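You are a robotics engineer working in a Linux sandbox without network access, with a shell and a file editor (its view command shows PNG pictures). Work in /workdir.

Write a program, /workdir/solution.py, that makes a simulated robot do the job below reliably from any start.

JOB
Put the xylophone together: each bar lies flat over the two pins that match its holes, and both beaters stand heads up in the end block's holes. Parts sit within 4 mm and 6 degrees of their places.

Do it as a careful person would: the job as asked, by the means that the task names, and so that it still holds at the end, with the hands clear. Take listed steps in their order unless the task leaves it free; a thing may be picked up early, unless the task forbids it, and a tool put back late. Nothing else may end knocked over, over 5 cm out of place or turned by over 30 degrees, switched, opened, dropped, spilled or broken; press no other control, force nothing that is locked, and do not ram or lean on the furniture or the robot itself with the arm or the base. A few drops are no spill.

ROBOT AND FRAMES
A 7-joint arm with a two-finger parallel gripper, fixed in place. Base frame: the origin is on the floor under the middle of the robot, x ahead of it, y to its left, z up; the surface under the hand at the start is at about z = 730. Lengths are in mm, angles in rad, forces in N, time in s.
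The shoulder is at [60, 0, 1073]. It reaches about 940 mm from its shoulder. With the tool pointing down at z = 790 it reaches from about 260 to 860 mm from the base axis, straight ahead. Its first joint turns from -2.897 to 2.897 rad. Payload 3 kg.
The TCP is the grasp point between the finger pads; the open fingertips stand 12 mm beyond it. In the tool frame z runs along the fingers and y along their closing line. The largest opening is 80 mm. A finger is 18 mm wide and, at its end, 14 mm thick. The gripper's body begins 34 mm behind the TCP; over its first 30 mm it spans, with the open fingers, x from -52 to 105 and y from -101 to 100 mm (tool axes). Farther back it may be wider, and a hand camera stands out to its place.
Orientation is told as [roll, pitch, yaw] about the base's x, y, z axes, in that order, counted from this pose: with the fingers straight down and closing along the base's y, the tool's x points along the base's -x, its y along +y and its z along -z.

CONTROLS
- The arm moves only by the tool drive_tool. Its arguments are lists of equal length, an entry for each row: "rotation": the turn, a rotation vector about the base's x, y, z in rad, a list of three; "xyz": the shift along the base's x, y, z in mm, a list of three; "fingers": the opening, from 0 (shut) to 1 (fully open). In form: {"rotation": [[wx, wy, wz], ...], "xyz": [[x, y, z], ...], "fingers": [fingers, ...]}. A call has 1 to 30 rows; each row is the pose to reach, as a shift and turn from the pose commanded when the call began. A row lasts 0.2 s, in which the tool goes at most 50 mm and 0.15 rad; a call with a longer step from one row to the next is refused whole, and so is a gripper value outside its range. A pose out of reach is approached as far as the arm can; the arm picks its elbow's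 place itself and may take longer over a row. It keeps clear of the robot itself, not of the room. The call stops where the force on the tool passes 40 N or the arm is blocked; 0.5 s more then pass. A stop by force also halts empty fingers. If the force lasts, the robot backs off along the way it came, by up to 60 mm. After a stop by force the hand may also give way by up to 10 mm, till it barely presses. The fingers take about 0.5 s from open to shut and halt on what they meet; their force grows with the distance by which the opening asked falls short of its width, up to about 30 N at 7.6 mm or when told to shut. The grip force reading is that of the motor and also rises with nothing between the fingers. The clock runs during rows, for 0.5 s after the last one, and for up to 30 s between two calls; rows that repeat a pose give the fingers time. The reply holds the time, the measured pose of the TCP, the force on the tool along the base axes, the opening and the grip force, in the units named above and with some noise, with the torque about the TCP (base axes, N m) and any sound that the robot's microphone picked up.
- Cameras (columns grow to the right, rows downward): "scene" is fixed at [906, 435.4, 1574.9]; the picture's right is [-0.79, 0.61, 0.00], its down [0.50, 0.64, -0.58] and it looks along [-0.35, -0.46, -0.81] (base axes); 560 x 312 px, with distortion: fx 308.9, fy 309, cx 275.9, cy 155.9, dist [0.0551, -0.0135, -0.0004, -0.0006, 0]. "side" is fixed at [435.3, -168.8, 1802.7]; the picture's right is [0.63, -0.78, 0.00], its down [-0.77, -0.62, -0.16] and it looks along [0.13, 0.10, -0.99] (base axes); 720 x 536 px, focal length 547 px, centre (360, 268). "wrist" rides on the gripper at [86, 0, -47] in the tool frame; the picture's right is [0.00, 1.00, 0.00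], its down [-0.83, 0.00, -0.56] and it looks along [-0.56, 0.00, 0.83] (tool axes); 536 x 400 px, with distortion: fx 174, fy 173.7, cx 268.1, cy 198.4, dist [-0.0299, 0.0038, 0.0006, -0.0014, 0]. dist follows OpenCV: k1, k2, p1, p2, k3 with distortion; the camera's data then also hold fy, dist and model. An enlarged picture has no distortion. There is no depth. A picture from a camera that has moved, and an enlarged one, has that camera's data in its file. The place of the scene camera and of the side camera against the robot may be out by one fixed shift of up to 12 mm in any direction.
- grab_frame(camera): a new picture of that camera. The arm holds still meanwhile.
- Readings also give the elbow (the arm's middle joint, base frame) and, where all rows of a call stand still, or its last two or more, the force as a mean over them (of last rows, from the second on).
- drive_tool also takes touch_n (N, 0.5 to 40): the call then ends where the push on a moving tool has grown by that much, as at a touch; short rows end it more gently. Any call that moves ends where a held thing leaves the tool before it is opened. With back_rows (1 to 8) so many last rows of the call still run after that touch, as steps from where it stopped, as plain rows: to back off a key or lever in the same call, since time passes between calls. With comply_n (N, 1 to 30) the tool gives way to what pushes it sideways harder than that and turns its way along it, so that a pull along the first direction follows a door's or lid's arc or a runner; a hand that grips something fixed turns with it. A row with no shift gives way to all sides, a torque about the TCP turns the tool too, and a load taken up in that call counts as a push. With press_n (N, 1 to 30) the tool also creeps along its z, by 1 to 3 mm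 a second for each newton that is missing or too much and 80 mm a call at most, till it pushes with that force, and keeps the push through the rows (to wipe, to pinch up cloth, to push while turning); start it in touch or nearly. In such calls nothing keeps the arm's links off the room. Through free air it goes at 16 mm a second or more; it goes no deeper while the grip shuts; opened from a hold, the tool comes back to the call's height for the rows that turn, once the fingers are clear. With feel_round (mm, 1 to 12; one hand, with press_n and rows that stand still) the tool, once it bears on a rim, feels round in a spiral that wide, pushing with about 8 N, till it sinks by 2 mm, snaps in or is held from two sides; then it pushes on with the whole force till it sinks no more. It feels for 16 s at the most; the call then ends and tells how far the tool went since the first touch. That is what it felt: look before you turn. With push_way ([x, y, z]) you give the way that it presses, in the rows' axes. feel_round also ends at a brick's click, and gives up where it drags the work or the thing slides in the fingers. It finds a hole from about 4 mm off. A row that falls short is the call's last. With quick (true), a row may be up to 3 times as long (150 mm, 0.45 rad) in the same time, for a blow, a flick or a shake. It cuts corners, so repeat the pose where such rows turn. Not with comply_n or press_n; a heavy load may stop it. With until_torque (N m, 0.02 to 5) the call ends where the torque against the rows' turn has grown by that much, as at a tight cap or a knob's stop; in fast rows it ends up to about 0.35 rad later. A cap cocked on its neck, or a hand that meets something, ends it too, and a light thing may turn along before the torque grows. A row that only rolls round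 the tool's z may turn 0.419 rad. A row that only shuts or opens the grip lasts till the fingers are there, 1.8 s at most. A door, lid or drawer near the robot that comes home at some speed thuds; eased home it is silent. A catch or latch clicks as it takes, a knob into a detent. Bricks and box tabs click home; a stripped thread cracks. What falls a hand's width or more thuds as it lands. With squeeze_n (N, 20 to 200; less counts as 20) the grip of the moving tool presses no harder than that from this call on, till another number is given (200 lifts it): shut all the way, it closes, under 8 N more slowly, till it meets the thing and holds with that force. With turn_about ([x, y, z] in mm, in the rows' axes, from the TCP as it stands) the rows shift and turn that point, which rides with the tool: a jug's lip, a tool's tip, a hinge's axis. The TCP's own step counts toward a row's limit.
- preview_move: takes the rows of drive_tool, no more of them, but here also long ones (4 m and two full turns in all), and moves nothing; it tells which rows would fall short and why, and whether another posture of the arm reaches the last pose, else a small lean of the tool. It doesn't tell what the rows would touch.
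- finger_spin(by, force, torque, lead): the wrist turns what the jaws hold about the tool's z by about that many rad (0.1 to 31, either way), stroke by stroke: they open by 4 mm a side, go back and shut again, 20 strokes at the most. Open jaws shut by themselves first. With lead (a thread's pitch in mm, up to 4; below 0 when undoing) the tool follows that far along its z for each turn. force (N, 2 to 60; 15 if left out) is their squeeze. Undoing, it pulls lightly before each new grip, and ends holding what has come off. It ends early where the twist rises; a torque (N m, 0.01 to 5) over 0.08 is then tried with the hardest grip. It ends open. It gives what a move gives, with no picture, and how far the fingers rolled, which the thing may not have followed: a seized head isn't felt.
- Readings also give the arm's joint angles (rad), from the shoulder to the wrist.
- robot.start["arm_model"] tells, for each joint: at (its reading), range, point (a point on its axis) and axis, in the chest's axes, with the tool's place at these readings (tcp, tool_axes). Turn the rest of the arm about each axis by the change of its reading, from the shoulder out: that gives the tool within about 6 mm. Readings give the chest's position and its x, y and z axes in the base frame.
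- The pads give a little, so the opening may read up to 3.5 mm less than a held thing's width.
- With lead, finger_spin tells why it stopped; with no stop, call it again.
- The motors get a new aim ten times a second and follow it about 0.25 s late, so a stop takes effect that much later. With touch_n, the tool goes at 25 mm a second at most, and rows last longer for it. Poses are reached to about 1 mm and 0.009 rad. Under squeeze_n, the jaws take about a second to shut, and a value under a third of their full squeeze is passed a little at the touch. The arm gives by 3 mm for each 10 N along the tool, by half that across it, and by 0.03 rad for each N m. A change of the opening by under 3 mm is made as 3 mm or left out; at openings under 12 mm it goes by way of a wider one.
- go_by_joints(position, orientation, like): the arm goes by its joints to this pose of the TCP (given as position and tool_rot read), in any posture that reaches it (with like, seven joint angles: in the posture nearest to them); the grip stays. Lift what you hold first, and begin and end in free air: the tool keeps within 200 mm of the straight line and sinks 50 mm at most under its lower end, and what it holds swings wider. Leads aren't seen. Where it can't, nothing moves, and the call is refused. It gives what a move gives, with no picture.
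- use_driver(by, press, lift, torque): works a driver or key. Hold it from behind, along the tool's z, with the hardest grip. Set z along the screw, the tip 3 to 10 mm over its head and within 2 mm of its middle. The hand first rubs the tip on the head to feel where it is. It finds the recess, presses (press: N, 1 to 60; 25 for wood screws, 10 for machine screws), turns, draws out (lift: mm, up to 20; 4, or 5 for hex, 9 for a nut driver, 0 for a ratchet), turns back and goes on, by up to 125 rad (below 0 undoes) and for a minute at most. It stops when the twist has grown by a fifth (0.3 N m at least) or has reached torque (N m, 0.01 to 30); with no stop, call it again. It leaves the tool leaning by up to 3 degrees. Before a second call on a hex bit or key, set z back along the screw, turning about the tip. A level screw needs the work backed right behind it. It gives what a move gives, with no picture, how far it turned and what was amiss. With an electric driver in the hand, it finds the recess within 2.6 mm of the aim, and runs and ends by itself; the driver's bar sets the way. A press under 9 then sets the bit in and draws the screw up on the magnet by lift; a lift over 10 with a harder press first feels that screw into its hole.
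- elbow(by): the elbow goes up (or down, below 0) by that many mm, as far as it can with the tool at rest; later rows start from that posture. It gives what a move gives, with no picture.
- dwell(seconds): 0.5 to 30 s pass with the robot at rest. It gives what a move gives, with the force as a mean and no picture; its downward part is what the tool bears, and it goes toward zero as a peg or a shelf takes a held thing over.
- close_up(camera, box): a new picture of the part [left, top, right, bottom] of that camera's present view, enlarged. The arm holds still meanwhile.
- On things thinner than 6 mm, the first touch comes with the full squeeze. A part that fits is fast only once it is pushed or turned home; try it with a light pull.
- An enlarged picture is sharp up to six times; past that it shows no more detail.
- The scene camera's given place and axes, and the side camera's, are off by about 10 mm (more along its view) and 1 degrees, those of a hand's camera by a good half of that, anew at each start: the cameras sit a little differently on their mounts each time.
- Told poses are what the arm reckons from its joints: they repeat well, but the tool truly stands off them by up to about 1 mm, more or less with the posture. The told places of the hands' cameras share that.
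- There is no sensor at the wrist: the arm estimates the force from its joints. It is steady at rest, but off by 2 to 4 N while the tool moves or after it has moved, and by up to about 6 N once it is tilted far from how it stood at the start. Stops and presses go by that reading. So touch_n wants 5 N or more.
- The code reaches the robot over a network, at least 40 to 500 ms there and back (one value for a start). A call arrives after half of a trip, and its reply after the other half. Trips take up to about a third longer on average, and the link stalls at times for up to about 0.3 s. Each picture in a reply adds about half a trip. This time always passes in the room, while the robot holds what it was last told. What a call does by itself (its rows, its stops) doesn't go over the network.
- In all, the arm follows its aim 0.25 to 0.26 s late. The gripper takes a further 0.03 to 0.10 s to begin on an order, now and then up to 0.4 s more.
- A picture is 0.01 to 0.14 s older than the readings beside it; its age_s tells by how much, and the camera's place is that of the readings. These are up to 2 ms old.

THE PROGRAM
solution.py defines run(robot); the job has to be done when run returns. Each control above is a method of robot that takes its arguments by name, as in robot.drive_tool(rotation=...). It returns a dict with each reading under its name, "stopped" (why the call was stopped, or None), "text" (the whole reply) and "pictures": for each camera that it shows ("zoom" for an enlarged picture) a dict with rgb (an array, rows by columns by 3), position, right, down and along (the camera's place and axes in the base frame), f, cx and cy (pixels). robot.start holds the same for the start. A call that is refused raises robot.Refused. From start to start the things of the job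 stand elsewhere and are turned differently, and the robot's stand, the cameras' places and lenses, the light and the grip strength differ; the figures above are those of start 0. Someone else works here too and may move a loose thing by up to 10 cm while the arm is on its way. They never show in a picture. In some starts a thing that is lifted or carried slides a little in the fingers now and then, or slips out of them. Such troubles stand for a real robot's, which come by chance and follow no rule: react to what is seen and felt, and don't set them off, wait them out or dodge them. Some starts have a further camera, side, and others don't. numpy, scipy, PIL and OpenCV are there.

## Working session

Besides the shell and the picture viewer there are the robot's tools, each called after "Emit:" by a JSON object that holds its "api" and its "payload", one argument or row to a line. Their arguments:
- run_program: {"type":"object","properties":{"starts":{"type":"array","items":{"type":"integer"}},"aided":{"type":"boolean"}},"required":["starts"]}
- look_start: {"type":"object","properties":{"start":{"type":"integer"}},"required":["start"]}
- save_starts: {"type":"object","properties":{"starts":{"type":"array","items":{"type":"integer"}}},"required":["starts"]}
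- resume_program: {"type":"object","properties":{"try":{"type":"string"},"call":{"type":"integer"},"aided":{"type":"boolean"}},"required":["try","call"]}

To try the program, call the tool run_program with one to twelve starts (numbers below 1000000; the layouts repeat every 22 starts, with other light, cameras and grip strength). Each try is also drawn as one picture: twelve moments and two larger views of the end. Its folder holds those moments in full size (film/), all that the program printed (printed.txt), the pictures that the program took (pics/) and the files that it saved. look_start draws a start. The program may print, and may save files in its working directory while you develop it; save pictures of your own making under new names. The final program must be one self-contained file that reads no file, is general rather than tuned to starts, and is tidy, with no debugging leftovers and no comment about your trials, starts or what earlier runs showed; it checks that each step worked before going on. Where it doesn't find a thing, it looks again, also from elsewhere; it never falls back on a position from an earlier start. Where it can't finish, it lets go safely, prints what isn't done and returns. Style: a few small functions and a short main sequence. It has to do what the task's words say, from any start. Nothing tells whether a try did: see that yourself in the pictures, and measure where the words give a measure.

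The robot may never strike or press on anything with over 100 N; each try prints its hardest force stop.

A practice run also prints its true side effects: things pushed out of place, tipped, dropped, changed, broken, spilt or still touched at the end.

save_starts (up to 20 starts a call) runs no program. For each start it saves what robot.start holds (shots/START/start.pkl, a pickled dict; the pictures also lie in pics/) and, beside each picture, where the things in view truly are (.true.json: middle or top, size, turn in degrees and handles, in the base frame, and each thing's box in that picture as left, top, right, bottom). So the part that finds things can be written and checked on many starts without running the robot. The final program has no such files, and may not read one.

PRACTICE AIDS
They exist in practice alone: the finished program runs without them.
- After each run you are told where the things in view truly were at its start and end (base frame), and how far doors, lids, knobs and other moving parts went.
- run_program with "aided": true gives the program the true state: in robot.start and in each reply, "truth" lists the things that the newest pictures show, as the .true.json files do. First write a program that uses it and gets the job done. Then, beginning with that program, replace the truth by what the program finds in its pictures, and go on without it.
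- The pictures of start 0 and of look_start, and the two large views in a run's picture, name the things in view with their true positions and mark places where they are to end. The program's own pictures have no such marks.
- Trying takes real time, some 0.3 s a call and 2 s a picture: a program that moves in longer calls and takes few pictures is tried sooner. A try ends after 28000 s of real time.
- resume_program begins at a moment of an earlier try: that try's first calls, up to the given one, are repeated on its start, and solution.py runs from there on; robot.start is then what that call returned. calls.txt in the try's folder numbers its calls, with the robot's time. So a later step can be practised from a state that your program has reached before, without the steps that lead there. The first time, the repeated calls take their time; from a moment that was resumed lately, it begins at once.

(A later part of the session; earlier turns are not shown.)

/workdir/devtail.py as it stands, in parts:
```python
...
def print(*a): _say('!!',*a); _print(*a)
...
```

```bash
cd /workdir && md5sum solution.py bak/final_044.py && wc -l solution.py && python -c "import ast;ast.parse(open('solution.py').read());print('ok')" && ls runs | tail -15 && ls runs/045_start19755
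```

```text
6dfe8cc23fa989fb777521ecc651af0b  solution.py
6dfe8cc23fa989fb777521ecc651af0b  bak/final_044.py
1472 solution.py
ok
044_start780408
044_start789720
044_start857880
044_start959062
045_start18833
045_start19755
045_start302535
045_start388765
045_start450327
045_start498439
045_start560137
045_start619227
045_start701613
045_start91789
045_start98975
calls.txt
film
film.png
pics
printed.txt
solution.py
```

View /workdir/runs/045_start19755/film.png

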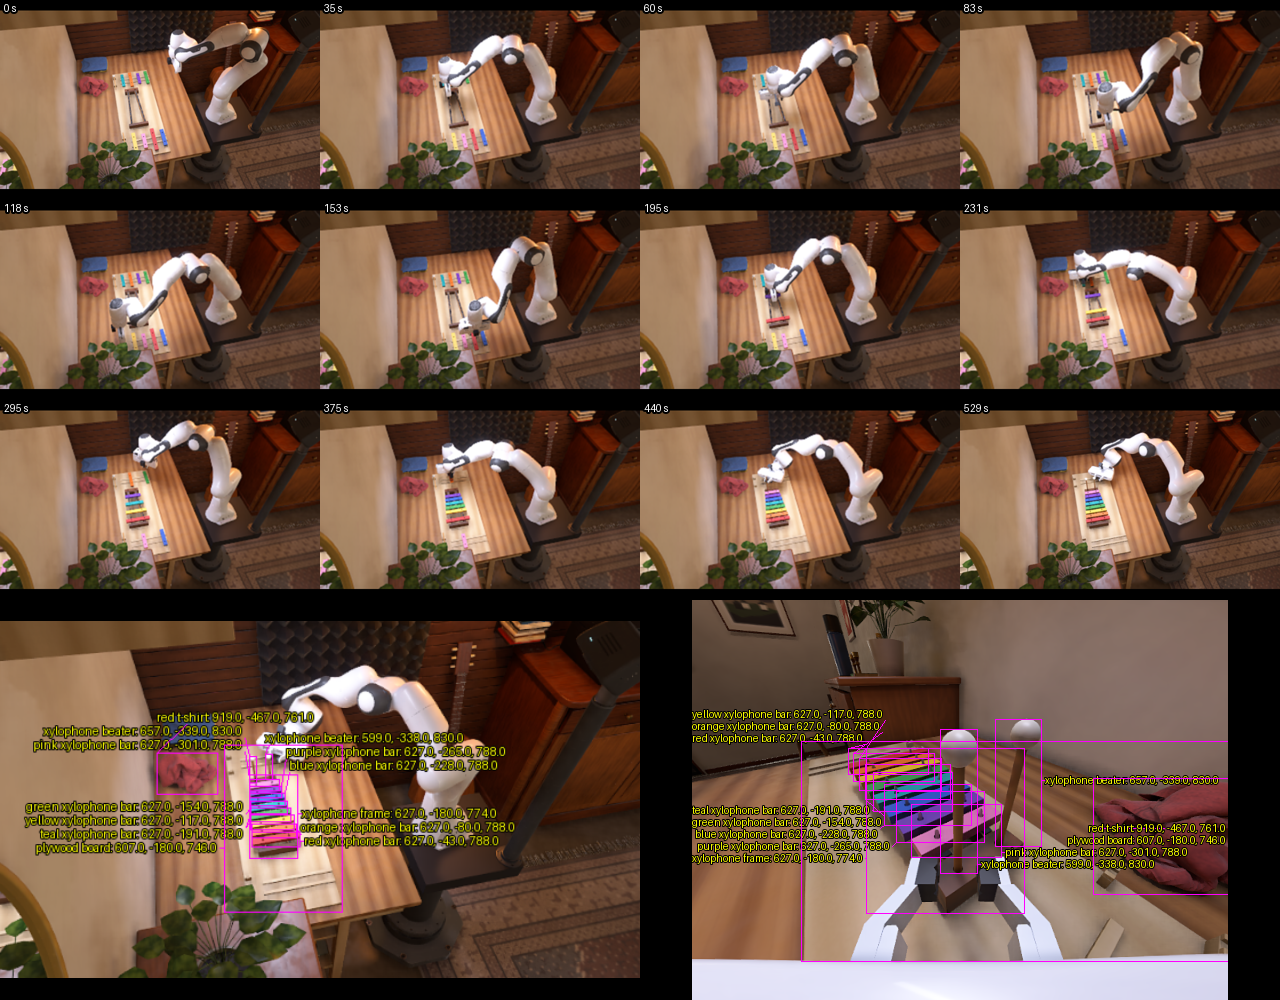

